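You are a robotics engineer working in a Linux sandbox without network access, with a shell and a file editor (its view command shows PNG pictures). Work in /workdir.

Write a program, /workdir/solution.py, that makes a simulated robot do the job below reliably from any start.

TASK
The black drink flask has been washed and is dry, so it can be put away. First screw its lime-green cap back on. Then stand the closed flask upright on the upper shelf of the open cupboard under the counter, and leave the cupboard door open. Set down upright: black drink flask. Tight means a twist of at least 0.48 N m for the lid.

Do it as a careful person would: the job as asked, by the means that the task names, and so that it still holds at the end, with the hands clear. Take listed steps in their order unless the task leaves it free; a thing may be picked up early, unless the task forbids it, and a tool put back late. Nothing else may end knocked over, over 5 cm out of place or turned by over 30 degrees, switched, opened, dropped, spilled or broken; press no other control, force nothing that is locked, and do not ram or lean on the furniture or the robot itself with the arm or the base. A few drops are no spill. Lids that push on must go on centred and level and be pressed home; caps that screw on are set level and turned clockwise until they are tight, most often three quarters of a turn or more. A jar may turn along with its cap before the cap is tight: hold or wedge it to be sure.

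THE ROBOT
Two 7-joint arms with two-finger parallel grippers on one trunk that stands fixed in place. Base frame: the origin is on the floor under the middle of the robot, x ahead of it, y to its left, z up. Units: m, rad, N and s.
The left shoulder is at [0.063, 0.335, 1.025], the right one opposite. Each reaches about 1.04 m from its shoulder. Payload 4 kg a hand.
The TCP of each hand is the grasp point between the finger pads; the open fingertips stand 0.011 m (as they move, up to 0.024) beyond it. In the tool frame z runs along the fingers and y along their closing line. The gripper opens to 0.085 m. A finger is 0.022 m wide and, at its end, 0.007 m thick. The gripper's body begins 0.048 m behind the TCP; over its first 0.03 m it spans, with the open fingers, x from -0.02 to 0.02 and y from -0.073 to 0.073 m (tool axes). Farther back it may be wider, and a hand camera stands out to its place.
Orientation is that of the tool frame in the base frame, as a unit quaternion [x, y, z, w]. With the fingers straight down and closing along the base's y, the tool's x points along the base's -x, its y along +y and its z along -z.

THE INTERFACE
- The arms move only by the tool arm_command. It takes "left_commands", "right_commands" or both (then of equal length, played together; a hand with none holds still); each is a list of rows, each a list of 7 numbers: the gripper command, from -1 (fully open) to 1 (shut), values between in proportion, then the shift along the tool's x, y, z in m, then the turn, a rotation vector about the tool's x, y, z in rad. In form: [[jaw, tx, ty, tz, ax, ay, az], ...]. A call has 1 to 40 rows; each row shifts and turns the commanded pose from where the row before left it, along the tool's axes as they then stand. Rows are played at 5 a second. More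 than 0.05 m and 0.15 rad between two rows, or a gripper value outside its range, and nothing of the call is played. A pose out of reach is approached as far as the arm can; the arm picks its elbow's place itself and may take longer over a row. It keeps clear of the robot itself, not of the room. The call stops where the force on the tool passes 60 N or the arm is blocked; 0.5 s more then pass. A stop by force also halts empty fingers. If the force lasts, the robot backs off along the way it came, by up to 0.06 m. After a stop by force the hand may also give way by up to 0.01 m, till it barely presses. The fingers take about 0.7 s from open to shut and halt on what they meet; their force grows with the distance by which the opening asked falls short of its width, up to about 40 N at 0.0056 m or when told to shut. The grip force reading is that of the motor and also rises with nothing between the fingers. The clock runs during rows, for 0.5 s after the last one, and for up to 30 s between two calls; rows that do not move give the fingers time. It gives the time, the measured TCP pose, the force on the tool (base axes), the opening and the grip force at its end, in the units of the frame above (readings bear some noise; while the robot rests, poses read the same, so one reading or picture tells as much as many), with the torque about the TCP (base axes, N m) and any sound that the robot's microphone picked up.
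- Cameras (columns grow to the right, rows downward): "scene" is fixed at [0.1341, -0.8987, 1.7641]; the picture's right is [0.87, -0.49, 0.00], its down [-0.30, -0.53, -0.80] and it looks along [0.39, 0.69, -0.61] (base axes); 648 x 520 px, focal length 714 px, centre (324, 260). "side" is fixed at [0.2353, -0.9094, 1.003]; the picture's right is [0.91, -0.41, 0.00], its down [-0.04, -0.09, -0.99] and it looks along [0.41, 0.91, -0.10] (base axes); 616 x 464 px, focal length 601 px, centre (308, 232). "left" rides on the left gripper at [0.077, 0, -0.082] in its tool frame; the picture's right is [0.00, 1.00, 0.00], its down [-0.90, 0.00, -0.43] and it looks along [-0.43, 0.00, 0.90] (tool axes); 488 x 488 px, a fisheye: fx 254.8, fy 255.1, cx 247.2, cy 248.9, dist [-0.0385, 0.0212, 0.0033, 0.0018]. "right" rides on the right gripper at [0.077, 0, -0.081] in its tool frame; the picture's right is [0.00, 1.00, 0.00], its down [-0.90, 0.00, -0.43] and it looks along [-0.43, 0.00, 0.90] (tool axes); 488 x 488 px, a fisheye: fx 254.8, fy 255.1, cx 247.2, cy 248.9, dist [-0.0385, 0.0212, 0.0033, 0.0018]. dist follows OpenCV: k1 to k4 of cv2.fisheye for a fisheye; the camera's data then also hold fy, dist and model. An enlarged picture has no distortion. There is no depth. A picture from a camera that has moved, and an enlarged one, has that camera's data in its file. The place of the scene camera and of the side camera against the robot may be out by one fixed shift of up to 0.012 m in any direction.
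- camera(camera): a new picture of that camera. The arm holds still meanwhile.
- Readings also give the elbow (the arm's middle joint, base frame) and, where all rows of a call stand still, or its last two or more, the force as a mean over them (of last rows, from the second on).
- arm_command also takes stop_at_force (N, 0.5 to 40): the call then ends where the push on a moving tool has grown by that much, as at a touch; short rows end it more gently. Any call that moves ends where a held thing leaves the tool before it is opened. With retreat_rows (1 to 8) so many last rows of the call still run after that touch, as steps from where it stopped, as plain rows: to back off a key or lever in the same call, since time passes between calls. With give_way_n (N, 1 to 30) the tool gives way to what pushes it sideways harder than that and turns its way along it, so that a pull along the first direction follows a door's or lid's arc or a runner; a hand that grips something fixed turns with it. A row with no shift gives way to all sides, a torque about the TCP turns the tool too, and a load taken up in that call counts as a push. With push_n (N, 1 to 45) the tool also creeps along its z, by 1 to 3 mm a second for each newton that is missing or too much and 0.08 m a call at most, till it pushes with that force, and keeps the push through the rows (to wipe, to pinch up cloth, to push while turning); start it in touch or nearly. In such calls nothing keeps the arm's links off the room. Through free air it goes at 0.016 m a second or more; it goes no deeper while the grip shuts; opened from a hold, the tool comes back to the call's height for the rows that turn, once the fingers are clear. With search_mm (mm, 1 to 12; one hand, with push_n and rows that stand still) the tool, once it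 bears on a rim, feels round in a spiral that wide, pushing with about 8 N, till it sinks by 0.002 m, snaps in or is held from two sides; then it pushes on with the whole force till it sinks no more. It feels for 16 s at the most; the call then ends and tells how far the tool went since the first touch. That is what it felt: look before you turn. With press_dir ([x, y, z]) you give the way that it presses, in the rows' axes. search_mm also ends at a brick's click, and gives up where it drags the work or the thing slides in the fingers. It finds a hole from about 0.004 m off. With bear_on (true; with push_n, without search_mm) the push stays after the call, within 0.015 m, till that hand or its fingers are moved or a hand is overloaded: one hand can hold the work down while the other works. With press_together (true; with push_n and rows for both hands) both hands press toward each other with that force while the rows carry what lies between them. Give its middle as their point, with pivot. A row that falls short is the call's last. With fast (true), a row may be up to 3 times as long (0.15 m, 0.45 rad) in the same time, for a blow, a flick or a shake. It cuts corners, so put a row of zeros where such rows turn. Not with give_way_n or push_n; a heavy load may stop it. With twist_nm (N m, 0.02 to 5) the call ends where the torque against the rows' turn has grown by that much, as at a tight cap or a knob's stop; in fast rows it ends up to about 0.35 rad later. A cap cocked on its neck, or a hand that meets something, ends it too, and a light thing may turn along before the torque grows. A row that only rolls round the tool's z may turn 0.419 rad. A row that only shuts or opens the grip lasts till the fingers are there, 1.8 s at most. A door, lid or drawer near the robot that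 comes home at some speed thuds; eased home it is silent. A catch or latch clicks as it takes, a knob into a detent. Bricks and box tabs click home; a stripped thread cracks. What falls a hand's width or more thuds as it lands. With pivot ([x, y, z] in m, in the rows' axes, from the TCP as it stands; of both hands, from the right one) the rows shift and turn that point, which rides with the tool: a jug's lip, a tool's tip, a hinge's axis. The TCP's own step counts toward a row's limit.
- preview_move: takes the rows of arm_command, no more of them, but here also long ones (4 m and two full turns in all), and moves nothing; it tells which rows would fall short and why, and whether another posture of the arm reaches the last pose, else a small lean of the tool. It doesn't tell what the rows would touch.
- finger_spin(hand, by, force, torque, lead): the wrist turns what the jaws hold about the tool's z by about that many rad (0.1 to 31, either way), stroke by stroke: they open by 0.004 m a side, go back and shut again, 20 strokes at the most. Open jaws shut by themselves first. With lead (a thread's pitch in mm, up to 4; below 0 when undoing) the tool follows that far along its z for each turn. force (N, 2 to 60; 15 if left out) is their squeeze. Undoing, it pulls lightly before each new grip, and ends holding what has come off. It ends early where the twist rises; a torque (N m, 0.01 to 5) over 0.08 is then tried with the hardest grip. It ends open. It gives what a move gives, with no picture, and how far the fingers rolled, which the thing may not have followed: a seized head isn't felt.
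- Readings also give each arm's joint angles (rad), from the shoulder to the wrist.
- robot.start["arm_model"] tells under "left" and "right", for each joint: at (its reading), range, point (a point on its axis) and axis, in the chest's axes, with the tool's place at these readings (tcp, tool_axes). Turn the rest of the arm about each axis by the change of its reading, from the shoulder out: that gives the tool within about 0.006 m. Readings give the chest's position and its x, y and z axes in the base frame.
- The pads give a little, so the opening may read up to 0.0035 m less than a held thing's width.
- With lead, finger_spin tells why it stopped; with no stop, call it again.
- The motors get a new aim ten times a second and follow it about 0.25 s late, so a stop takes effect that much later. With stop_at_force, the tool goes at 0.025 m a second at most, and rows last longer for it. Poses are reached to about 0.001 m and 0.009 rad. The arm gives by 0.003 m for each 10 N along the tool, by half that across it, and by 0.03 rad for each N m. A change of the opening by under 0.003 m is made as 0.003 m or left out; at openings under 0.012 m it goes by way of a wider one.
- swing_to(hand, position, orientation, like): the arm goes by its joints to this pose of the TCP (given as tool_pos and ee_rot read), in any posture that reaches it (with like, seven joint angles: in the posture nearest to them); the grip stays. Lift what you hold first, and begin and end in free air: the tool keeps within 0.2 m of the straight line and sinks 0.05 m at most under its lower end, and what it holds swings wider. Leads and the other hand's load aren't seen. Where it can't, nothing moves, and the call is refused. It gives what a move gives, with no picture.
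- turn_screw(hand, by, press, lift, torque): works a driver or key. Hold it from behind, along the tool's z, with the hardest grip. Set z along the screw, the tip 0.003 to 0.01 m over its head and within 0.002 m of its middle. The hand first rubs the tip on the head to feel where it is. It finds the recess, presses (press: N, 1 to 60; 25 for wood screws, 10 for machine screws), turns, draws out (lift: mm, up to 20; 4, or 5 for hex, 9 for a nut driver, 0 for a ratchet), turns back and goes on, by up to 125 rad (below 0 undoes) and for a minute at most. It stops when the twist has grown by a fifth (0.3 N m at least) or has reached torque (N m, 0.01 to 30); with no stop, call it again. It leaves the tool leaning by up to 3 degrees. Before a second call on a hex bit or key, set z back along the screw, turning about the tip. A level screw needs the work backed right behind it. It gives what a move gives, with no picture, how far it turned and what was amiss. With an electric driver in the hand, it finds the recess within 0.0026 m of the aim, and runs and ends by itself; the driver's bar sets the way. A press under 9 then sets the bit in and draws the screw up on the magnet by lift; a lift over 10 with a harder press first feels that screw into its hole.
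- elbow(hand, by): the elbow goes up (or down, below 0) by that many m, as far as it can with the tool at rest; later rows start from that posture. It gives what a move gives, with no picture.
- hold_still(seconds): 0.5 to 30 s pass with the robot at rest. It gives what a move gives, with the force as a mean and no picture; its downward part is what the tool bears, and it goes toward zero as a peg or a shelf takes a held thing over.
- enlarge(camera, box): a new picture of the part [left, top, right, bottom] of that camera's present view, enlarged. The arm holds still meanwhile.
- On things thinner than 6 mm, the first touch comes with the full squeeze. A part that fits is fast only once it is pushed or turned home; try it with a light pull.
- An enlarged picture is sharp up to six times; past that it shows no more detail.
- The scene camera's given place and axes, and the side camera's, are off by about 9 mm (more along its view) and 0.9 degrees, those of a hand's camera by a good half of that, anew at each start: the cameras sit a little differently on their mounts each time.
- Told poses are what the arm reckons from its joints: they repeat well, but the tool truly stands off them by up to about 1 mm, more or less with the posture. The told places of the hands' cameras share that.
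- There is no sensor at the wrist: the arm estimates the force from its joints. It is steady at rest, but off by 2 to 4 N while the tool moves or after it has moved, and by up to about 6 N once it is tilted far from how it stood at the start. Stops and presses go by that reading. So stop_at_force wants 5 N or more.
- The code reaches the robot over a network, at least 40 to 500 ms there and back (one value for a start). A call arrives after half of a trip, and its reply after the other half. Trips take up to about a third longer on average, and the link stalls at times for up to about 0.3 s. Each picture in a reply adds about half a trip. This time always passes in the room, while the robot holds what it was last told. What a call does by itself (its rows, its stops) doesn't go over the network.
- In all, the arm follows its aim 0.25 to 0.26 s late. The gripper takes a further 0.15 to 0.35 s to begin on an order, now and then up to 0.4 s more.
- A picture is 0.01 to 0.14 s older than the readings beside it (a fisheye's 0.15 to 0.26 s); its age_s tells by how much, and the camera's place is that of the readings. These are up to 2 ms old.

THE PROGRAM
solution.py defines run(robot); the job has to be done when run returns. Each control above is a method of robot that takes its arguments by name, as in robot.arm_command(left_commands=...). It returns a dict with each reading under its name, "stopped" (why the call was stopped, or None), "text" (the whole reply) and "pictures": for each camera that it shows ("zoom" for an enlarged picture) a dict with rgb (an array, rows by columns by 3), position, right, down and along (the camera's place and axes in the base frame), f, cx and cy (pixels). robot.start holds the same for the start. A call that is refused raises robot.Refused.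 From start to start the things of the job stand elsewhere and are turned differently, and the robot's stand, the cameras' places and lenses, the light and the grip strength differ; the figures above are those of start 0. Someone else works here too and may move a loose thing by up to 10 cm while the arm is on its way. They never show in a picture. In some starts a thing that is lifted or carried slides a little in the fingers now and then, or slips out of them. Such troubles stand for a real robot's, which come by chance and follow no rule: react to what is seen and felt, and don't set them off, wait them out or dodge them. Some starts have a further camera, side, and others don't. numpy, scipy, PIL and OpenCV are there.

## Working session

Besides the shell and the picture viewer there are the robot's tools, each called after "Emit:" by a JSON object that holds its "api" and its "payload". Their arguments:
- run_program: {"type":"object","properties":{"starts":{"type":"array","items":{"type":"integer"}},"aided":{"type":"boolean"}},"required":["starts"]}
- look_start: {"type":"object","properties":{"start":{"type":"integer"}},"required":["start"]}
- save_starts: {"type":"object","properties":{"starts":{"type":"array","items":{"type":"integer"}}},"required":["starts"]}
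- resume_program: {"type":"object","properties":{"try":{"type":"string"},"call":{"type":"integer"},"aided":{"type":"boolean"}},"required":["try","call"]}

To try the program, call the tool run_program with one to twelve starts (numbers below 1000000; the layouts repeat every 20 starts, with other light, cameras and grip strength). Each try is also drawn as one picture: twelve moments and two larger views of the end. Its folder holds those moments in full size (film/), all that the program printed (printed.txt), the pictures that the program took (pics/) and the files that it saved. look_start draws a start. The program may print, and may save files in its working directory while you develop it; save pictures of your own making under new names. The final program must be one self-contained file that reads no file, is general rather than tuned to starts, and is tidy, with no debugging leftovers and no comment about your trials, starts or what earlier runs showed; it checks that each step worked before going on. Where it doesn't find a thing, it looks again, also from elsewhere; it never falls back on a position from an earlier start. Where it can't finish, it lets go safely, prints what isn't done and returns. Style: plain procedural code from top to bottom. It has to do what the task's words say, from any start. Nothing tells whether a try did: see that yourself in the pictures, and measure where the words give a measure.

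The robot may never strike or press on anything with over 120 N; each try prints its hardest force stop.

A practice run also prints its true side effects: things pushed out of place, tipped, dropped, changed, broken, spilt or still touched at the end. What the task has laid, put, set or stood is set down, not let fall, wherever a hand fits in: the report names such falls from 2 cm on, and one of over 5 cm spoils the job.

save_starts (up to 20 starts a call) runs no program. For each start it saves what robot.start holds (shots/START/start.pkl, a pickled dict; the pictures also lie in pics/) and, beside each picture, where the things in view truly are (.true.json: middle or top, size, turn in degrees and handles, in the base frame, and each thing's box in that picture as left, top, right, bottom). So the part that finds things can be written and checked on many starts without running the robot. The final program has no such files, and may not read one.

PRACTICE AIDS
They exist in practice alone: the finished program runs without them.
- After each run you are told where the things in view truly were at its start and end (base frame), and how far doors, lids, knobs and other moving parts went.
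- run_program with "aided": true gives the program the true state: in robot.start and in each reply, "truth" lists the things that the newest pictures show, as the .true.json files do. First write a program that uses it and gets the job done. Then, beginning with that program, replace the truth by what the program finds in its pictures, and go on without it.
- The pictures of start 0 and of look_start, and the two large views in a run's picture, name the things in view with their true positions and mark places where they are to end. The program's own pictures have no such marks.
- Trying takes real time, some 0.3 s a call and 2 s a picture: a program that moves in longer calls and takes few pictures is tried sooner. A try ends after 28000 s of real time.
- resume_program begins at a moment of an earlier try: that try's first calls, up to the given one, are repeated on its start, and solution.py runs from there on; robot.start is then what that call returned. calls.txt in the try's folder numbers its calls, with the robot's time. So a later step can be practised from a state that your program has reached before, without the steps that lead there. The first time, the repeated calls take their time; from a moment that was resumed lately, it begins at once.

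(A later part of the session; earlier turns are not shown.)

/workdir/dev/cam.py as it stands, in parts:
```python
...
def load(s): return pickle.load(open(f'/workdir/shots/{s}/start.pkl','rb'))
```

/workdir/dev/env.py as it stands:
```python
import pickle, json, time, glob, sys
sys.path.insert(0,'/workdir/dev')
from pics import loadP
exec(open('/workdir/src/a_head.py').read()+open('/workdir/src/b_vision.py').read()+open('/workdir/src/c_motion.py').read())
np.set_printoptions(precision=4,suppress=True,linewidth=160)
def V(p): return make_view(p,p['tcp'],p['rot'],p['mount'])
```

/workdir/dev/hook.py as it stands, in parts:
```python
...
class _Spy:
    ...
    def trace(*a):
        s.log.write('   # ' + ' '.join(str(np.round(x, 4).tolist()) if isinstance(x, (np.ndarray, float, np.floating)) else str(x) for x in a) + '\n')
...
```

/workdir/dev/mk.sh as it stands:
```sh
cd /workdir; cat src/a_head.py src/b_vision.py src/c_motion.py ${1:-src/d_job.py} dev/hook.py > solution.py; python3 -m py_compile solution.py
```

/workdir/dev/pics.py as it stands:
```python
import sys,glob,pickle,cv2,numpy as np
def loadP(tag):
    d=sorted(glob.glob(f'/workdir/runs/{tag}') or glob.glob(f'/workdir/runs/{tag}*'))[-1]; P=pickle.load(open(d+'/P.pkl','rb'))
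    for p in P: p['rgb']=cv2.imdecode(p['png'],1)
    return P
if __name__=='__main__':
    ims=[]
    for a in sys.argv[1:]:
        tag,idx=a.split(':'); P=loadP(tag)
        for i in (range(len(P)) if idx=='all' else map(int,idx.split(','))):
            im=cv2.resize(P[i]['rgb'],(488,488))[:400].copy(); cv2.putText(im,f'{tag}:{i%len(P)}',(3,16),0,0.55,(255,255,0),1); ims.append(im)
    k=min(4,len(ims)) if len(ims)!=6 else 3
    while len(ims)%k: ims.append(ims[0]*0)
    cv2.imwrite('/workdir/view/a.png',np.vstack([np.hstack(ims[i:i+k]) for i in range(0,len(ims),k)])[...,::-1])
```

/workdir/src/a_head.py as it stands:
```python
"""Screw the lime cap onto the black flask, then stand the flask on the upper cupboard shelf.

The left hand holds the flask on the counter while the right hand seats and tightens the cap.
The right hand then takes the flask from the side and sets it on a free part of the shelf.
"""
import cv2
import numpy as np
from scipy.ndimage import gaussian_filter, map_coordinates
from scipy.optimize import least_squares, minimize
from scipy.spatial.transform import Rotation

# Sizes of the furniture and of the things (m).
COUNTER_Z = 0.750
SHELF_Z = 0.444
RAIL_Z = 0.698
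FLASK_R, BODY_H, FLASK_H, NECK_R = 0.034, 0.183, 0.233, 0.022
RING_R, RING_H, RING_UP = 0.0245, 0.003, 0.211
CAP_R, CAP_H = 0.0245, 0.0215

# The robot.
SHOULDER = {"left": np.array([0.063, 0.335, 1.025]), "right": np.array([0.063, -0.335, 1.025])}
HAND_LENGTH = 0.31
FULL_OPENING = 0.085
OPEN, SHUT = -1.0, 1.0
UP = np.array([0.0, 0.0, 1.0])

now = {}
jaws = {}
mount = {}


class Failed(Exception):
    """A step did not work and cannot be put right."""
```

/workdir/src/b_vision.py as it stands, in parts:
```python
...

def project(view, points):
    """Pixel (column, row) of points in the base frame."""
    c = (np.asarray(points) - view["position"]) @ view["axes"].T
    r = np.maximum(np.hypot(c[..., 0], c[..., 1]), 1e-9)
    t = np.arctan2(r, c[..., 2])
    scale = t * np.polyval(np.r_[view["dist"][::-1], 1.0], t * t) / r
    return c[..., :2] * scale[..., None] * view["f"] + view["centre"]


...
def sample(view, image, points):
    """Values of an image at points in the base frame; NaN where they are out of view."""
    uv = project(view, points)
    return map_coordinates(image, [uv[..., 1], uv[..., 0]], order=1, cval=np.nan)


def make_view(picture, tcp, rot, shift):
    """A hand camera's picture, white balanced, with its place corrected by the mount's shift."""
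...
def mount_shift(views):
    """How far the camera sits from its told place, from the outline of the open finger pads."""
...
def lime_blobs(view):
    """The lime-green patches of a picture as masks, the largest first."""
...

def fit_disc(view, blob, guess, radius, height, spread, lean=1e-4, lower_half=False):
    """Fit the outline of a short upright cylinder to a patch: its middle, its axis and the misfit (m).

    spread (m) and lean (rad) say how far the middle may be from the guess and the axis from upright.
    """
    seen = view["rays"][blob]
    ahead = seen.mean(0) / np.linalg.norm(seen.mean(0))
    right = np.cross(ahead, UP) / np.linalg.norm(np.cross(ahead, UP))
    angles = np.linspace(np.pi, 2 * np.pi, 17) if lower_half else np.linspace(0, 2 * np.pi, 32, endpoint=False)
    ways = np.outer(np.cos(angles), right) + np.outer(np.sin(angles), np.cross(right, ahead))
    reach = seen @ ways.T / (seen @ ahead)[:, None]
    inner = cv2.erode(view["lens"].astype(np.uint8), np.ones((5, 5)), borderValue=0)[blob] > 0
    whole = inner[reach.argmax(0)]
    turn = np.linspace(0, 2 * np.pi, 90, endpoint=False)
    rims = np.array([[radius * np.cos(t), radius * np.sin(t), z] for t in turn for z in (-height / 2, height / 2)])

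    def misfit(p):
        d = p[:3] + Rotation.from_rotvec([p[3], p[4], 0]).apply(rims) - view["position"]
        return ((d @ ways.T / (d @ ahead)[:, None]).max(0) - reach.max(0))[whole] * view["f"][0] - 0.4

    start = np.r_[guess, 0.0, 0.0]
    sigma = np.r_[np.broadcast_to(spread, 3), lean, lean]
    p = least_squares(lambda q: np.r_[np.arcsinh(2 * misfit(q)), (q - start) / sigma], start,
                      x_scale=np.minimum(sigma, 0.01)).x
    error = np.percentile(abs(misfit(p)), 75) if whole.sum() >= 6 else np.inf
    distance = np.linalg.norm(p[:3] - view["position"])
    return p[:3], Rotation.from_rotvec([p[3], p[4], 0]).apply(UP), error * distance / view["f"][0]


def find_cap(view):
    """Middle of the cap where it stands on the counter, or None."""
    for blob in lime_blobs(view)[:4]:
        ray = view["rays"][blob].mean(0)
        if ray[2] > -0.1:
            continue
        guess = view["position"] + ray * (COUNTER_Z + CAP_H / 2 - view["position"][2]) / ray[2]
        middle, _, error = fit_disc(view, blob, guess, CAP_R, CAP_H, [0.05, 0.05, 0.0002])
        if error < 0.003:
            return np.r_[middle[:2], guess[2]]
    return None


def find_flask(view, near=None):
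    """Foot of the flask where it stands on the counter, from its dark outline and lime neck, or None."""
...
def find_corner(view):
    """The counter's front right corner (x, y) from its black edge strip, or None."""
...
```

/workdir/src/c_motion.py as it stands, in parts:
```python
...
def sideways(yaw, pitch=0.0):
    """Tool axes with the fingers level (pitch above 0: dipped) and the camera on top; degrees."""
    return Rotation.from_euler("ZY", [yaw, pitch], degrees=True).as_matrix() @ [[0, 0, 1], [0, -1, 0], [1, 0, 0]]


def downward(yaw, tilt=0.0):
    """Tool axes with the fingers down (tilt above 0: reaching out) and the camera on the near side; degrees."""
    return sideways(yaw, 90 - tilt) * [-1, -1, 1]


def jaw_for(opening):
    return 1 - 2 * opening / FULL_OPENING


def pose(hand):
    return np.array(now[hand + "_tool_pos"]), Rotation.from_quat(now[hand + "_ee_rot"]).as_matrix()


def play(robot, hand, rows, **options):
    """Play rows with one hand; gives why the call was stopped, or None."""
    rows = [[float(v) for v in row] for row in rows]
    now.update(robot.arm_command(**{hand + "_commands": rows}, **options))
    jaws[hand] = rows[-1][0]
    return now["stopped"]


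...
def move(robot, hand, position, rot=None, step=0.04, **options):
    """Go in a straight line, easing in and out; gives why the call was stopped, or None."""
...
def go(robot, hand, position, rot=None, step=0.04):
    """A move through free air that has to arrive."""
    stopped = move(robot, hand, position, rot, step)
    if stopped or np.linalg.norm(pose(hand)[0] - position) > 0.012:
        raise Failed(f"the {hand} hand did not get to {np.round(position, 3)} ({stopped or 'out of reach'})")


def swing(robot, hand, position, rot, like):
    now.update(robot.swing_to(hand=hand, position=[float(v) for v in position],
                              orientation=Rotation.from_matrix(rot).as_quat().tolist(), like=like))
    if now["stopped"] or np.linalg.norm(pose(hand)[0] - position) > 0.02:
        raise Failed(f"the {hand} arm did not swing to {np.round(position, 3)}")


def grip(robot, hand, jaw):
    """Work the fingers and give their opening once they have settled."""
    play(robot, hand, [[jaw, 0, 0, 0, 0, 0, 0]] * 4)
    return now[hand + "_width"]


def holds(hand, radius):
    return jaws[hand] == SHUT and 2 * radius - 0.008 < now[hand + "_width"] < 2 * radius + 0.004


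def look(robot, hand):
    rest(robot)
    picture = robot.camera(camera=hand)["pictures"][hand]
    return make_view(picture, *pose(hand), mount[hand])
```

View /workdir/view/a.png

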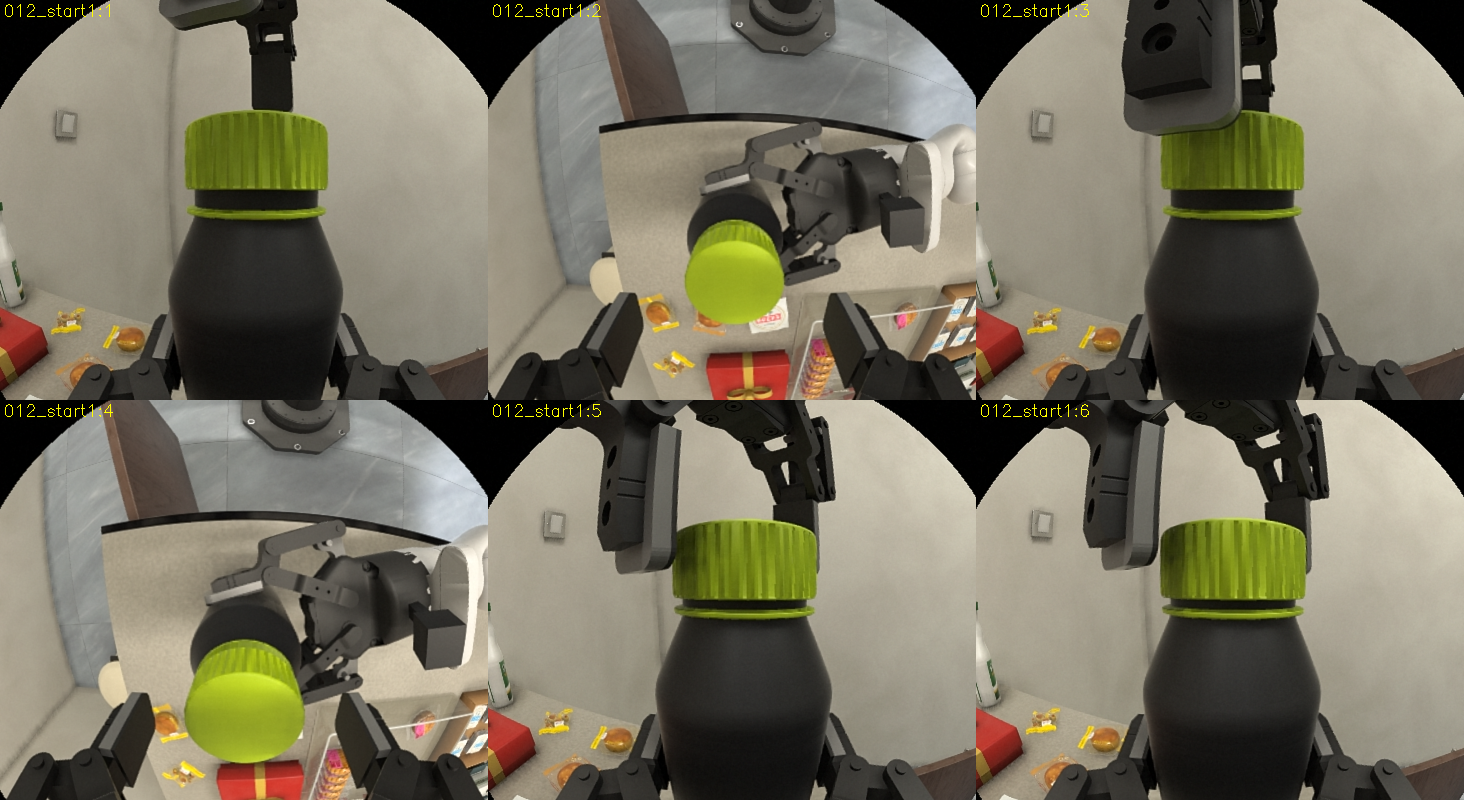

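```bash
cd /workdir; cat > /tmp/a.py <<'E'
exec(open('/workdir/dev/env.py').read())
ims=[]
for s in range(10):
    P=pickle.load(open(f'/workdir/runs/004_start{s}/P.pkl','rb'))
    ims.append(cv2.resize(P[7]['rgb'][:370],None,fx=0.8,fy=0.8,interpolation=cv2.INTER_AREA))
cv2.imwrite('/workdir/view/a.png',np.vstack([np.hstack(ims[:5]),np.hstack(ims[5:])])[...,::-1])
E
python3 /tmp/a.py; cat dev/t2.py | head -40
```

```text
exec(open('dev/env.py').read())
P=loadP('005')
for i in (5,6,7,8,15,16,17,18,19):
    v=V(P[i]); 
    for b in lime_blobs(v)[:2]:
        g=v['tcp']+[0,0,0.06] if i<19 else v['tcp']-[0,0,0.04]
        if i in(5,6): g=np.array([.794,.216,.96])
        m,a,e=fit_disc(v,b,g,RING_R,RING_H,0.05,lower_half=True)
        m2,a2,e2=fit_disc(v,b,g,CAP_R,CAP_H,0.05,lean=0.1)
        if min(e,e2)<0.002 and np.linalg.norm(m-g)<0.1: print(i,b.sum(),'ring',m,'%.4f'%e,'rel',m-v['tcp'],'cap',m2,a2,'%.4f'%e2)
```

View /workdir/view/a.png

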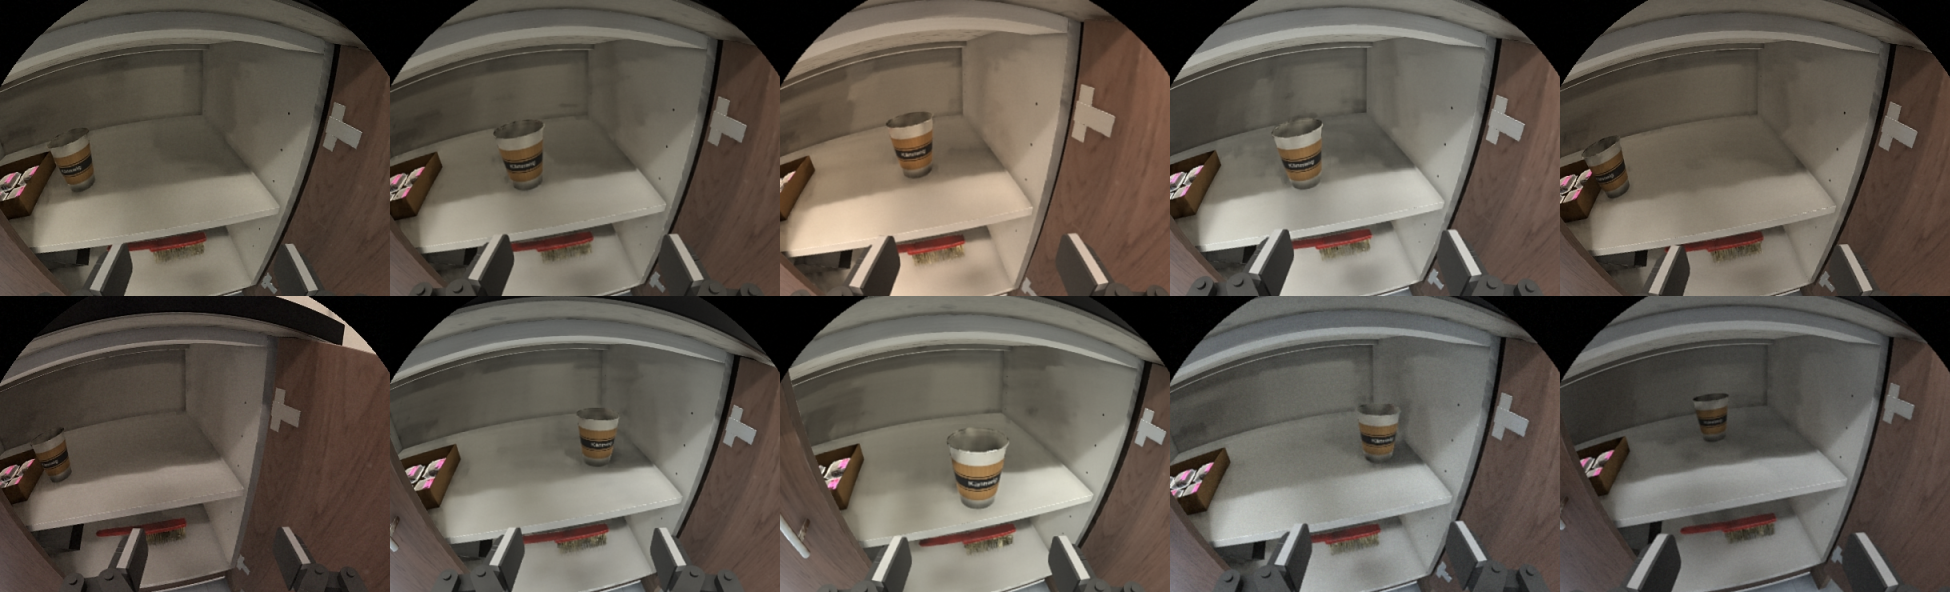

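```bash
cd /workdir; python3 - <<'E'
import json,glob
seen=set()
for f in sorted(glob.glob('/workdir/shots/*/pics/*.true.json')):
    d=json.load(open(f))
    for k in d:
        if k not in('time_s','things') and k not in seen: seen.add(k); print(f,k,d[k])
    for t in d['things']:
        if t['name'] not in seen: seen.add(t['name']); print(f[15:],t)
E
```

```text
0/pics/000_left.true.json {'name': 'black drink bottle', 'centre': [0.783, 0.076, 0.866], 'size': [0.068, 0.068, 0.233], 'yaw': 146.0, 'tilt': 0, 'foot_top_z': [0.75, 0.983], 'box': [205, 326, 239, 410]}
10/pics/000_left.true.json {'name': 'top counter cupboard shelf', 'top': [0.939, 0.043, 0.444], 'size': [0.856, 0.524], 'yaw': -90.0}
7/pics/000_left.true.json {'name': 'lid', 'centre': [0.73, -0.15, 0.761], 'size': [0.05, 0.05, 0.022], 'yaw': -90.0, 'tilt': 0, 'foot_top_z': [0.75, 0.772], 'box': [33, 307, 49, 325]}
```

```bash
cd /workdir; python3 - <<'E'
s=open('src/b_vision.py').read()
a=s.index('def fit_disc'); b=s.index('def find_cap')
s=s[:a]+'''def fit_disc(view, blob, guess, radius, height, spread, lean=1e-4, lower_half=False, on_neck=False):
    """Fit the outline of a short upright cylinder to a patch: its middle, its axis and the misfit (m).

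    spread (m) and lean (rad) say how far the middle may be from the guess and the axis from upright.
    """
    seen = view["rays"][blob]
    ahead = unit(seen.mean(0))
    right = unit(np.cross(ahead, UP))
    angles = np.linspace(np.pi, 2 * np.pi, 17) if lower_half else np.linspace(0, 2 * np.pi, 32, endpoint=False)
    ways = np.outer(np.cos(angles), right) + np.outer(np.sin(angles), np.cross(right, ahead))
    reach = seen @ ways.T / (seen @ ahead)[:, None]
    inner = cv2.erode(view["lens"].astype(np.uint8), np.ones((5, 5)), borderValue=0)[blob] > 0
    whole = inner[reach.argmax(0)]
    turn = np.linspace(0, 2 * np.pi, 90, endpoint=False)
    rims = np.array([[radius * np.cos(t), radius * np.sin(t), z] for t in turn for z in (-height / 2, height / 2)])
    if on_neck:
        rims = rims[rims @ np.cross(UP, right) < 0.1 * radius]

    def misfit(p):
        d = p[:3] + Rotation.from_rotvec([p[3], p[4], 0]).apply(rims) - view["position"]
        return ((d @ ways.T / (d @ ahead)[:, None]).max(0) - reach.max(0))[whole] * view["f"][0] - 0.4

    start = np.r_[guess, 0.0, 0.0]
    sigma = np.r_[np.broadcast_to(spread, 3), lean, lean]
    p = least_squares(lambda q: np.r_[np.arcsinh(2 * misfit(q)), (q - start) / sigma], start,
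                      x_scale=np.minimum(sigma, 0.01)).x
    error = np.percentile(abs(misfit(p)), 75) if whole.sum() >= 6 else np.inf
    distance = np.linalg.norm(p[:3] - view["position"])
    return p[:3], Rotation.from_rotvec([p[3], p[4], 0]).apply(UP), error * distance / view["f"][0]


def discs_near(view, guess, radius, height, **options):
    """Middle and axis of each lime patch that fits such a cylinder close to the guess."""
    fits = [fit_disc(view, blob, guess, radius, height, 0.05, **options) for blob in lime_blobs(view)[:4]
            if unit(view["rays"][blob].mean(0)) @ unit(guess - view["position"]) > 0.7]
    return [(middle, axis) for middle, axis, error in fits if error < 0.001 and np.linalg.norm(middle - guess) < 0.05]


def find_ring(view, guess):
    """Middle of the lime ring under the flask's thread, seen from close by, or None."""
    fits = discs_near(view, guess, RING_R, RING_H, lower_half=True, on_neck=True)
    return min((middle for middle, _ in fits), key=lambda middle: middle[2], default=None)


'''+s[b:]
s=s.replace('def project(view','''def unit(vector):
    return vector / np.linalg.norm(vector)


def project(view''',1)
s+='''def find_free_spot(view, corner):
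    """The place near the upper shelf's front that is farthest from whatever stands there, or None."""
    front, wall = corner + SHELF_FROM_CORNER
    xs, ys = np.arange(front + 0.015, front + 0.25, 0.004), np.arange(wall + 0.02, wall + 0.44, 0.004)
    cells = np.stack(np.broadcast_arrays(xs[:, None], ys, SHELF_Z), -1)
    smooth = np.log(cv2.GaussianBlur(view["rgb"], (0, 0), 1.5) + 0.05)
    tint = np.dstack([sample(view, (smooth[..., k] - smooth[..., 1]) * view["scene"], cells) for k in (0, 2)])
    coloured = ~(np.linalg.norm(tint - np.nanmedian(tint, axis=(0, 1)), axis=2) < 0.16)
    edges = sample(view, np.hypot(*np.gradient(smooth.mean(2))), cells) > 0.05
    taken = cv2.morphologyEx((coloured | edges).astype(np.uint8), cv2.MORPH_OPEN, np.ones((3, 3)))
    row = np.argmin(abs(xs - front - 0.065))
    room = np.minimum(0.004 * cv2.distanceTransform(1 - taken, cv2.DIST_L2, 5)[row], 0.14)
    room[(ys < wall + 0.095) | (ys > wall + 0.325)] = 0.0
    best = np.argmax(room - 0.05 * abs(ys - wall - 0.22))
    return cells[row, best] if room[best] > FLASK_R + 0.03 else None


'''
open('src/b_vision.py','w').write(s)
s=open('src/a_head.py').read().replace('RAIL_Z = 0.698\n','RAIL_Z = 0.698\nSHELF_FROM_CORNER = np.array([0.082, 0.063])\n'); open('src/a_head.py','w').write(s)
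E
cat > dev/t4.py <<'E'
exec(open('/workdir/dev/env.py').read().replace("+open('/workdir/src/c_motion.py').read())",".replace('    row = np.argmin(abs(xs','    DBG.append(np.dstack([coloured*200,edges*200,taken*200]).astype(np.uint8))\\n    row = np.argmin(abs(xs'))"))
DBG=[]; ims=[]
capT={0:(.73,-.05),1:(.73,-.05),2:(.73,0),3:(.73,-.05),4:(.73,-.05),5:(.78,0),6:(.73,-.1),7:(.73,-.15),8:(.73,-.05),9:(.78,-.1)}
for s in range(10):
    P=pickle.load(open(f'/workdir/runs/004_start{s}/P.pkl','rb')); Q=[p for p in P if p['hand']=='right']
    sh,sc=mount_shift([make_view(p,p['tcp'],p['rot'],np.zeros(3)) for p in Q[:2]])
    p=P[7]; v=make_view(p,p['tcp'],p['rot'],sh); c=np.array(capT[s])-[0.135,0.348]
    sp=find_free_spot(v,c); im=DBG[-1]
    if sp is not None: cv2.circle(im,(int((sp[1]-c[1]-0.083)/0.004),int((sp[0]-c[0]-0.097)/0.004)),8,(0,255,255),1)
    xs, ys = np.arange(c[0]+0.05, c[0] + 0.33, 0.002), np.arange(c[1]+0.04, c[1] + 0.52, 0.002)
    cells = np.stack(np.broadcast_arrays(xs[:, None], ys, SHELF_Z), -1)
    top=np.dstack([np.nan_to_num(sample(v,p['rgb'][...,k].astype(float),cells)) for k in range(3)]).astype(np.uint8)
    top[16,:,0]=255; top[:,11,0]=255
    ims.append(cv2.resize(np.vstack([top[::-1,::-1],cv2.resize(im[::-1,::-1],(top.shape[1],130),interpolation=0)]),None,fx=1.3,fy=1.3)); print(s,sp)
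cv2.imwrite('/workdir/view/a.png',np.vstack([np.hstack([i[:350,:310] for i in ims[:5]]),np.hstack([i[:350,:310] for i in ims[5:]])])[...,::-1])
E
python3 dev/t4.py
```

```text
0 [ 0.74  -0.111  0.444]
1 None
2 [ 0.74  -0.077  0.444]
3 [ 0.74  -0.179  0.444]
4 [ 0.74  -0.119  0.444]
5 None
6 [ 0.74  -0.125  0.444]
7 None
8 [ 0.74  -0.151  0.444]
9 None
```

View /workdir/view/a.png

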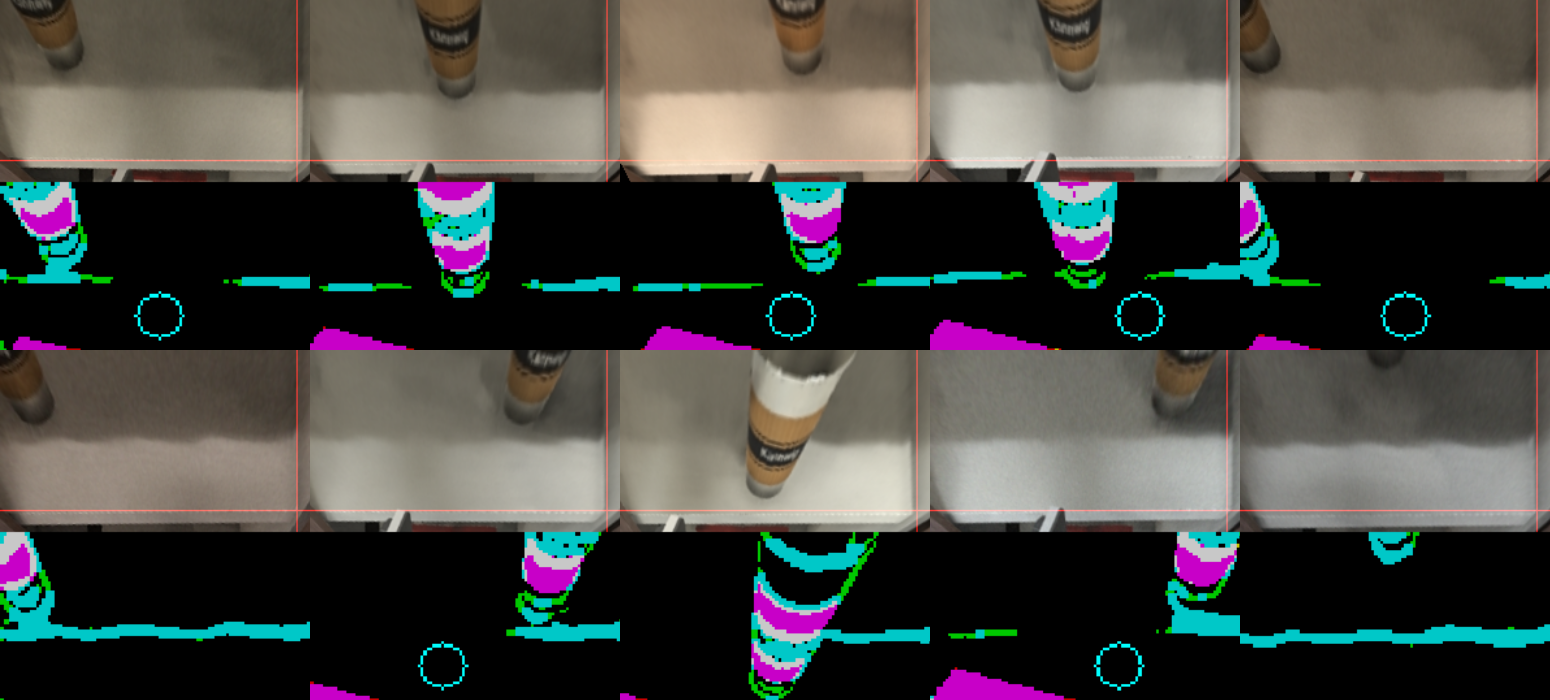

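```bash
cd /workdir; python3 - <<'E'
s=open('src/b_vision.py').read()
old=s[s.index('    smooth = np.log(cv2.GaussianBlur(view["rgb"], (0, 0), 1.5)'):s.index('    row = np.argmin(abs(xs - front')]
new='''    smooth = np.log(cv2.GaussianBlur(view["rgb"], (0, 0), 1.5) + 0.05)
    plan = np.dstack([sample(view, smooth[..., k], cells) for k in range(3)])
    tint = plan - plan[..., 1:2]
    coloured = ~(np.linalg.norm(tint - np.nanmedian(tint, axis=(0, 1)), axis=2) < 0.16)
    # The counter's shadow runs along the shelf, so only steps from side to side count as outlines.
    edges = abs(np.gradient(plan.mean(2), axis=1)) > 0.09
    taken = cv2.morphologyEx((coloured | edges).astype(np.uint8), cv2.MORPH_OPEN, np.ones((3, 2)))
'''
s=s.replace(old,new)
open('src/b_vision.py','w').write(s)
E
python3 dev/t4.py
```

```text
0 [ 0.74  -0.115  0.444]
1 [ 0.74  -0.239  0.444]
2 [0.74  0.039 0.444]
3 [ 0.74  -0.239  0.444]
4 [ 0.74  -0.115  0.444]
5 [ 0.79  -0.065  0.444]
6 [ 0.74  -0.109  0.444]
7 [ 0.74  -0.339  0.444]
8 [ 0.74  -0.103  0.444]
9 [ 0.79  -0.165  0.444]
```

View /workdir/view/a.png

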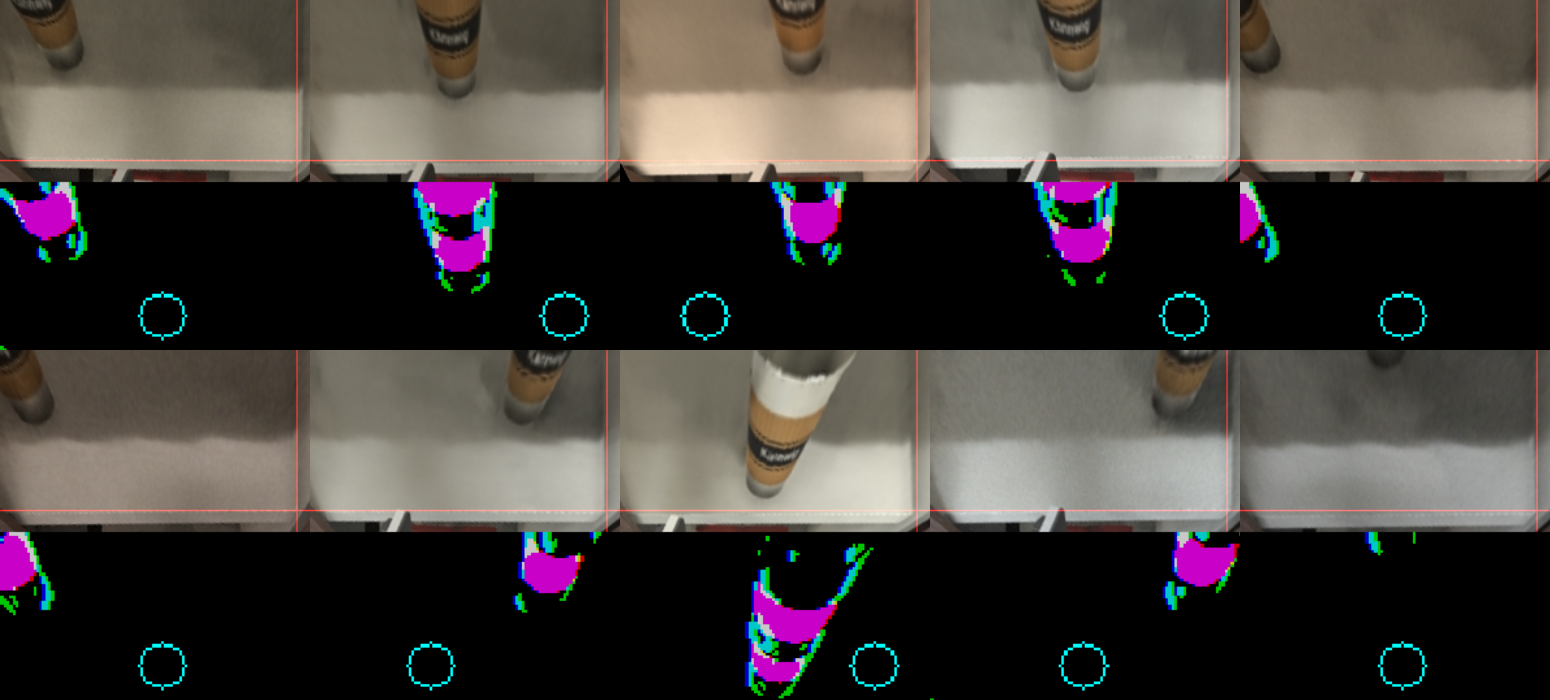

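```bash
cd /workdir; sed -i 's/\[row\], 0.14)/[row], 0.125)/' src/b_vision.py
cat > src/d_job.py <<'E'
# ---------------------------------------------------------------- handling the flask

def beside(hand, foot, yaw, back=0.0):
    """Pose of a hand that grips the flask from the side, or stands back from it."""
    height, pitch = SIDE_GRASP[hand]
    return foot + height * UP - (back - 0.003) * sideways(yaw)[:, 2], sideways(yaw, pitch)


def yaw_of(hand):
    along = pose(hand)[1][:, 2]
    return np.degrees(np.arctan2(along[1], along[0]))


def back_off(robot, hand, distance):
    """Open the fingers and draw them straight back from the flask."""
    grip(robot, hand, OPEN)
    held.pop(hand, None)
    go(robot, hand, pose(hand)[0] - distance * sideways(yaw_of(hand))[:, 2], step=0.02)


def search_flask(robot, hand, places):
    """Look for the flask from where the hand is, then from other places."""
    for place in [None] + places:
        if place is not None:
            go(robot, hand, np.r_[pose(hand)[0][:2], 1.08])
            go(robot, hand, *place)
        foot = find_flask(look(robot, hand))
        if foot is not None:
            return foot
    raise Failed("the flask is not to be seen standing on the counter")


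def take_flask(robot, hand, foot, yaw):
    """Close in on the standing flask, looking again at each step, and grip it; gives its foot."""
    stand_offs, allowed = (0.13, 0.06, 0.025, 0.0), (0.02, 0.008, 0.006, 0.004)
    grip(robot, hand, OPEN)
    stage = 0
    for _ in range(20):
        position, rot = beside(hand, foot, yaw, stand_offs[stage])
        if pose(hand)[0][2] > position[2] + 0.1:
            go(robot, hand, np.r_[position[:2], max(pose(hand)[0][2], 1.08)], rot)
        go(robot, hand, position, rot, 0.04 if stage == 0 else 0.02)
        view = look(robot, hand)
        if stage < 2:
            seen = find_flask(view, foot)
        else:
            ring = find_ring(view, foot + RING_UP * UP)
            standing = ring is not None and abs(ring[2] - COUNTER_Z - RING_UP) < 0.005
            seen = np.r_[ring[:2], COUNTER_Z] if standing else None
        trace("take", hand, stage, seen)
        if seen is not None and np.linalg.norm(seen - foot) < allowed[stage]:
            foot, stage = seen, stage + 1
            if stage < len(stand_offs):
                continue
            grip(robot, hand, SHUT)
            view = look(robot, hand)
            ring = find_ring(view, foot + RING_UP * UP)
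            if holds(hand, FLASK_R) and ring is not None:
                held[hand] = (ring - view["tcp"]) @ view["rot"]
                return np.r_[ring[:2], COUNTER_Z]
            stage -= 1
        if stage > 0:
            back_off(robot, hand, stand_offs[0] - stand_offs[stage])
        foot = seen if seen is not None else search_flask(robot, hand, FLASK_LOOKOUTS[hand])
        stage = 0
    raise Failed("the flask could not be gripped")


def flask_slide(robot, hand):
    """How far the flask's neck has moved in the hand (base axes); infinite if it is lost."""
    view = look(robot, hand)
    expected = view["tcp"] + view["rot"] @ held[hand]
    ring = find_ring(view, expected) if holds(hand, FLASK_R) else None
    trace("slide", hand, None if ring is None else (ring - expected) * 1000)
    return np.full(3, np.inf) if ring is None else ring - expected


def sits_fast(robot, hand):
    return np.linalg.norm(flask_slide(robot, hand)) < 0.003


def lower(robot, hand, floor):
    """Lower the hand until the flask stands on the surface at that height; tells whether it touched."""
    goal = np.r_[pose(hand)[0][:2], floor + SIDE_GRASP[hand][0] - 0.008]
    return move(robot, hand, goal, step=0.005, stop_at_force=7) is not None


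def regrasp(robot, hand):
    """Stand a flask that has slid on the counter and take it afresh; gives its foot."""
    if holds(hand, FLASK_R):
        lower(robot, hand, COUNTER_Z)
    back_off(robot, hand, 0.1)
    return take_flask(robot, hand, search_flask(robot, hand, FLASK_LOOKOUTS[hand]), yaw_of(hand))


def carry_flask(robot, hand, foot, goal, yaw, lift=0.01):
    """Carry the flask low over the counter in short legs and stand it down, still held; gives its foot."""
    for _ in range(6):
        start_yaw = yaw_of(hand)
        legs = int(np.ceil(np.linalg.norm(goal - foot) / 0.08))
        for share in np.linspace(0, 1, legs + 1):
            place = foot + share * (goal - foot) + lift * UP
            stopped = move(robot, hand, *beside(hand, place, start_yaw + share * (yaw - start_yaw)), step=0.015)
            if stopped or not sits_fast(robot, hand):
                break
        else:
            lower(robot, hand, COUNTER_Z)
            slide = flask_slide(robot, hand)
            if np.linalg.norm(slide) < 0.002:
                position, rot = pose(hand)
                return np.r_[(position + rot @ held[hand] + slide)[:2], COUNTER_Z]
        foot = regrasp(robot, hand)
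        if np.linalg.norm(goal - foot) < 0.008 and abs(yaw - yaw_of(hand)) < 5:
            return foot
    raise Failed("the flask keeps slipping in the fingers")


# ---------------------------------------------------------------- handling the cap

def search_cap(robot):
    """Look for the cap from where the right hand is, then from other places."""
    for place in [None] + CAP_LOOKOUTS:
        if place is not None:
            go(robot, "right", np.r_[pose("right")[0][:2], max(pose("right")[0][2], 1.03)])
            go(robot, "right", *place)
        cap = find_cap(look(robot, "right"))
        if cap is not None:
            return cap
    raise Failed("the cap is not to be seen on the counter")


def cap_in_hand(view):
    """Middle and axis of the cap between the right hand's fingers, or None."""
    guess = view["tcp"] + 0.014 * view["rot"][:, 2]
    fits = discs_near(view, guess, CAP_R, CAP_H, lean=0.3) if holds("right", CAP_R) else []
    trace("cap in hand", *[(np.round((m - view["tcp"]) @ view["rot"] * 1000, 1), np.round(a, 2)) for m, a in fits])
    return fits[0] if fits else None


def pick_cap(robot, cap, rot):
    """Close in on the cap, looking again at each step, grip it and lift it a little; tells whether that worked."""
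    grip(robot, "right", OPEN)
    grasp = 0.002 * UP - 0.013 * rot[:, 2]
    go(robot, "right", np.r_[(cap + grasp)[:2], max(pose("right")[0][2], cap[2] + 0.11)], rot)
    for above, allowed in ((0.1, 0.02), (0.03, 0.008), (0.0, 0.005)):
        go(robot, "right", cap + grasp + above * UP, rot, 0.04 if above > 0.05 else 0.02)
        seen = find_cap(look(robot, "right"))
        trace("cap", seen)
        if seen is None or np.linalg.norm(seen - cap) > allowed:
            break
        cap = seen
    else:
        grip(robot, "right", SHUT)
        move(robot, "right", pose("right")[0] + 0.012 * UP, step=0.01)
        found = cap_in_hand(look(robot, "right"))
        if found and np.linalg.norm(found[0] - cap - 0.012 * UP) < 0.005 and found[1][2] > np.cos(0.12):
            return True
        move(robot, "right", cap + grasp, step=0.005, stop_at_force=7)
        grip(robot, "right", OPEN)
    go(robot, "right", np.r_[pose("right")[0][:2], COUNTER_Z + 0.13])
    return False


def cap_miss(robot, ring):
    """How far the held cap's middle is from the ring's, and the cap's axis; None if the cap is gone.

    Each hand's camera tells best what lies across its view, so the two are put together.
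    """
    right, left = look(robot, "right"), look(robot, "left")
    found = cap_in_hand(right)
    if found is None:
        return None
    cap, axis = found
    rows, values = [0.1 * np.eye(2)], [0.1 * (cap - ring)[:2]]
    from_left = discs_near(left, cap, CAP_R, CAP_H, lean=0.1, lower_half=True)
    for view, caps in ((right, [cap]), (left, [middle for middle, _ in from_left if abs(middle[2] - cap[2]) < 0.008])):
        neck = find_ring(view, ring)
        if caps and neck is not None and abs(neck[2] - ring[2]) < 0.008:
            across = unit(np.cross(neck - view["position"], UP))[:2]
            rows.append([across])
            values.append([across @ (caps[0] - neck)[:2]])
    miss = np.linalg.lstsq(np.vstack(rows), np.concatenate(values), rcond=None)[0]
    trace("miss", miss * 1000, (cap - ring) * 1000, len(rows))
    return np.r_[miss, cap[2] - ring[2]], axis


def seat_cap(robot, ring):
    """Bring the held cap level over the neck, let it down onto the thread and let go."""
    hover = CAP_ON_RIM + 0.007
    position, rot = pose("right")
    goal = ring + (hover + 0.006) * UP - 0.014 * rot[:, 2]
    if move(robot, "right", np.r_[position[:2], goal[2]], step=0.045) or move(robot, "right", goal, step=0.035):
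        return
    for _ in range(5):
        found = cap_miss(robot, ring)
        if found is None:
            return
        miss, axis = found
        position, rot = pose("right")
        if np.linalg.norm(miss[:2]) < 0.001 and axis[2] > np.cos(0.06):
            break
        level = Rotation.from_rotvec(np.cross(axis, UP) * (axis[2] < np.cos(0.06))).as_matrix()
        move(robot, "right", ring + hover * UP + level @ (position - ring - miss), level @ rot, step=0.01)
    position, rot = pose("right")
    seated = position - (miss[2] - CAP_ON_THREAD) * UP
    move(robot, "right", seated - 0.003 * UP, step=0.004, stop_at_force=6)
    trace("above seat", pose("right")[0][2] - seated[2])
    if pose("right")[0][2] > seated[2] + 0.006:
        play(robot, "right", [[SHUT, 0, 0, 0, 0, 0, 0]] * 5, push_n=8, search_mm=4, press_dir=(-UP @ rot).tolist())
        trace("above seat", pose("right")[0][2] - seated[2])


def cap_height(robot, ring):
    """Height of the cap's middle above the ring if it sits square on the neck, else None."""
    view = look(robot, "left")
    neck = find_ring(view, ring)
    fits = discs_near(view, ring + CAP_ON_THREAD * UP, CAP_R, CAP_H, lean=0.1, on_neck=True)
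    trace("cap on", neck, *[((m - ring).round(4), a.round(2)) for m, a in fits])
    if neck is None or not fits:
        return None
    middle, axis = fits[0]
    return (middle - neck)[2] if np.linalg.norm((middle - neck)[:2]) < 0.004 and axis[2] > np.cos(0.1) else None


# ---------------------------------------------------------------- the steps of the job

def survey(robot):
    """Raise both hands, work out their cameras' places and find the counter's corner."""
    first = {hand: make_view(robot.start["pictures"][hand], *pose(hand), np.zeros(3)) for hand in SHOULDER}
    go(robot, "right", *CAP_LOOKOUTS[0])
    swing(robot, "left", *FLASK_LOOKOUTS["left"][0], LEFT_SIDEWAYS)
    for hand in SHOULDER:
        mount[hand] = np.zeros(3)
        mount[hand], _ = mount_shift([look(robot, hand), first[hand]])
    for place in CAP_LOOKOUTS:
        go(robot, "right", *place)
        corner = find_corner(look(robot, "right"))
        if corner is not None:
            return corner
    raise Failed("the counter's edge is not to be seen")


def put_cap_on(robot, corner):
    """Stand the flask beside the cap and set the cap on its neck; gives the flask's foot."""
    foot = take_flask(robot, "left", search_flask(robot, "left", FLASK_LOOKOUTS["left"][1:]), -55)
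    for _ in range(8):
        cap = search_cap(robot)
        spot = np.array([corner[0] + 0.085, cap[1] + 0.135, COUNTER_Z])
        trace("cap", cap, "spot", spot)
        if np.linalg.norm(spot - foot) > 0.015:
            foot = carry_flask(robot, "left", foot, spot, -70, lift_past(cap, foot, spot))
        bearing = np.degrees(np.arctan2(*(foot - SHOULDER["right"])[1::-1]))
        if not pick_cap(robot, cap, downward(bearing - 15, 35)):
            continue
        ring = foot + RING_UP * UP
        seat_cap(robot, ring)
        grip(robot, "right", OPEN)
        position, rot = pose("right")
        go(robot, "right", position + 0.03 * UP - 0.03 * rot[:, 2])
        height = cap_height(robot, ring)
        if height is not None and height < CAP_ON_THREAD + 0.003:
            return foot
    raise Failed("the cap could not be set on the flask")


def lift_past(cap, start, goal):
    """How high to lift the flask on its way so that it clears the cap."""
    gap = np.linalg.norm((np.linspace(start, goal, 30) - cap)[:, :2], axis=1).min()
    return 0.01 if gap > 0.075 else cap[2] * 2 - COUNTER_Z * 2 + 0.015


def tighten_cap(robot, corner, foot):
    """Bring the flask where the right hand can reach straight down, and screw the cap tight."""
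    spot = np.array([min(corner[0] + 0.09, 0.705), -0.22, COUNTER_Z])
    go(robot, "right", np.r_[pose("right")[0][:2], 1.05])
    go(robot, "right", spot + [-0.08, 0, 0.32], downward(0, 15))
    foot = carry_flask(robot, "left", foot, spot, -75)
    ring = foot + RING_UP * UP
    height = cap_height(robot, ring)
    if height is None:
        raise Failed("the cap did not stay on the flask")
    go(robot, "right", ring + (height + 0.035) * UP, downward(0))
    go(robot, "right", ring + (height + 0.012) * UP, step=0.01)
    for _ in range(5):
        now.update(robot.finger_spin(hand="right", by=12, force=20, torque=TORQUE, lead=PITCH_MM))
        trace({k: v for k, v in now.items() if "roll" in k or "stroke" in k}, now["stopped"])
        if "torque asked" in (now["stopped"] or "") and abs(now["fingers rolled"]) < 0.15:
            break
    else:
        raise Failed("the cap does not get tight")
    grip(robot, "right", OPEN)
    go(robot, "right", ring + 0.06 * UP, step=0.02)
    height = cap_height(robot, ring)
    if height is None or height > CAP_ON_THREAD - 0.0015:
        raise Failed("the cap is not screwed down")
    return foot


def choose_spot(robot, corner):
    """Look into the cupboard with the empty right hand; gives a free place on the upper shelf."""
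    for aside, yaw in ((0.29, -15), (0.34, -20), (0.24, -10)):
        outside = corner + [-0.07, aside]
        go(robot, "right", np.r_[outside, pose("right")[0][2]], sideways(-25, 15))
        go(robot, "right", np.r_[outside, 0.58], sideways(yaw, 20))
        spot = find_free_spot(look(robot, "right"), corner)
        if spot is not None:
            go(robot, "right", np.r_[outside, 0.88], sideways(-25, 0))
            return spot
    raise Failed("no free place is to be seen on the shelf")


def put_away(robot, corner, foot):
    """Take the closed flask with the right hand and stand it on the upper shelf."""
    go(robot, "right", [0.52, -0.2, 1.12])
    back_off(robot, "left", 0.1)
    go(robot, "left", *FLASK_LOOKOUTS["left"][0])
    swing(robot, "right", [0.52, -0.2, 1.1], sideways(-25), RIGHT_SIDEWAYS)
    spot = choose_spot(robot, corner)
    yaw = np.interp(spot[1] - corner[1], [0.16, 0.39], [-20, 0])
    trace("spot", spot, yaw)
    foot = take_flask(robot, "right", foot, -25)
    brink = np.array([corner[0] + 0.05, foot[1], COUNTER_Z + 0.01])
    outside = np.array([corner[0] - 0.055, spot[1], SHELF_Z + 0.009])
    door = np.array([corner[0] + 0.025, spot[1], SHELF_Z + 0.009])
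    for _ in range(5):
        move(robot, "right", *beside("right", foot + 0.01 * UP, -25), step=0.01)
        if not sits_fast(robot, "right"):
            foot = regrasp(robot, "right")
            continue
        go(robot, "right", *beside("right", np.r_[outside[0], brink[1:]], -25), step=0.03)
        go(robot, "right", *beside("right", outside, -25))
        go(robot, "right", *beside("right", door, yaw), step=0.03)
        slide = flask_slide(robot, "right")
        if move(robot, "right", *beside("right", spot + 0.009 * UP - slide, yaw), step=0.005, stop_at_force=8):
            raise Failed("blocked")
        flask_slide(robot, "right")
        lower(robot, "right", SHELF_Z)
        flask_slide(robot, "right")
        back_off(robot, "right", 0.06)
        ring = find_ring(look(robot, "right"), spot + RING_UP * UP)
        trace("ring on the shelf", ring)
        go(robot, "right", beside("right", outside, -25)[0], sideways(-25))
        return


def run(robot):
    now.update(robot.start)
    jaws.update(left=OPEN, right=OPEN)
    try:
        corner = survey(robot)
        trace("corner", corner)
        foot = put_cap_on(robot, corner)
        foot = tighten_cap(robot, corner, foot)
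        put_away(robot, corner, foot)
    except (Failed, robot.Refused) as why:
        print("Not done:", why)
E
python3 - <<'E'
s=open('/workdir/src/a_head.py').read()
s=s.replace('CAP_R, CAP_H = 0.0245, 0.0215\n','''CAP_R, CAP_H = 0.0245, 0.0215
CAP_ON_RIM, CAP_ON_THREAD = 0.0325, 0.0175  # the cap's middle above the ring
PITCH_MM = 4.0
TORQUE = 0.68
''').replace('mount = {}\n','mount = {}\nheld = {}\n')
open('/workdir/src/a_head.py','w').write(s)
s=open('/workdir/src/c_motion.py').read()
s=s.replace('def jaw_for','''SIDE_GRASP = {"left": (0.15, -10), "right": (0.13, 0)}  # height above the flask's foot, pitch
LEFT_SIDEWAYS = [-0.91, 0.54, 0.0, 1.85, 1.91, -1.64, -0.71]
RIGHT_SIDEWAYS = [0.89, 0.52, 0.0, 2.21, -1.35, -1.48, 0.39]
FLASK_LOOKOUTS = {
    "left": [([0.5, 0.42, 1.1], sideways(-55, 10)), ([0.6, 0.45, 1.1], sideways(-45, 20)),
             ([0.55, 0.15, 1.1], sideways(-60, 10))],
    "right": [([0.52, -0.15, 1.1], sideways(-25, 15)), ([0.55, -0.15, 1.1], sideways(5, 15))]}
CAP_LOOKOUTS = [([0.5, -0.17, 1.05], downward(0, 30)), ([0.55, -0.3, 1.05], downward(-10, 30)),
                ([0.62, 0.0, 1.08], downward(10, 35))]


def jaw_for''')
open('/workdir/src/c_motion.py','w').write(s)
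E
sh dev/mk.sh
```

```text
(no output)
```

Emit:
{"api": "run_program", "payload": {"starts": [1]}}

```text
start 1: the program ran to its end; ended at 261 s after 191 calls; force stops 0; side effects: none; picture: runs/013_start1/film.png
truly, at the start (base frame, m): black drink bottle middle [0.659, 0.153, 0.866], turned 132.0 degrees
truly, at the end (base frame, m): black drink bottle middle [0.685, -0.219, 0.866], turned 117.0 degrees; lid middle [0.685, -0.219, 0.975], turned 0.0 degrees; red-label pastry middle [0.895, -0.145, 0.762], turned -78.0 degrees; orange date cake pack middle [0.9, -0.24, 0.763], turned -10.0 degrees; yellow egg cake pack middle [0.9, -0.335, 0.763], turned -160.0 degrees; mooncake middle [0.912, 0.0, 0.766], turned -82.0 degrees; mooncake middle [0.975, -0.03, 0.784], turned -90.0 degrees
truly, parts that move: right counter cupboard door turns from 0 (shut) to 108 (open) degrees: 105 at the start, 105 to 105 on the way, 105 at the end
Not done: the flask could not be gripped
```

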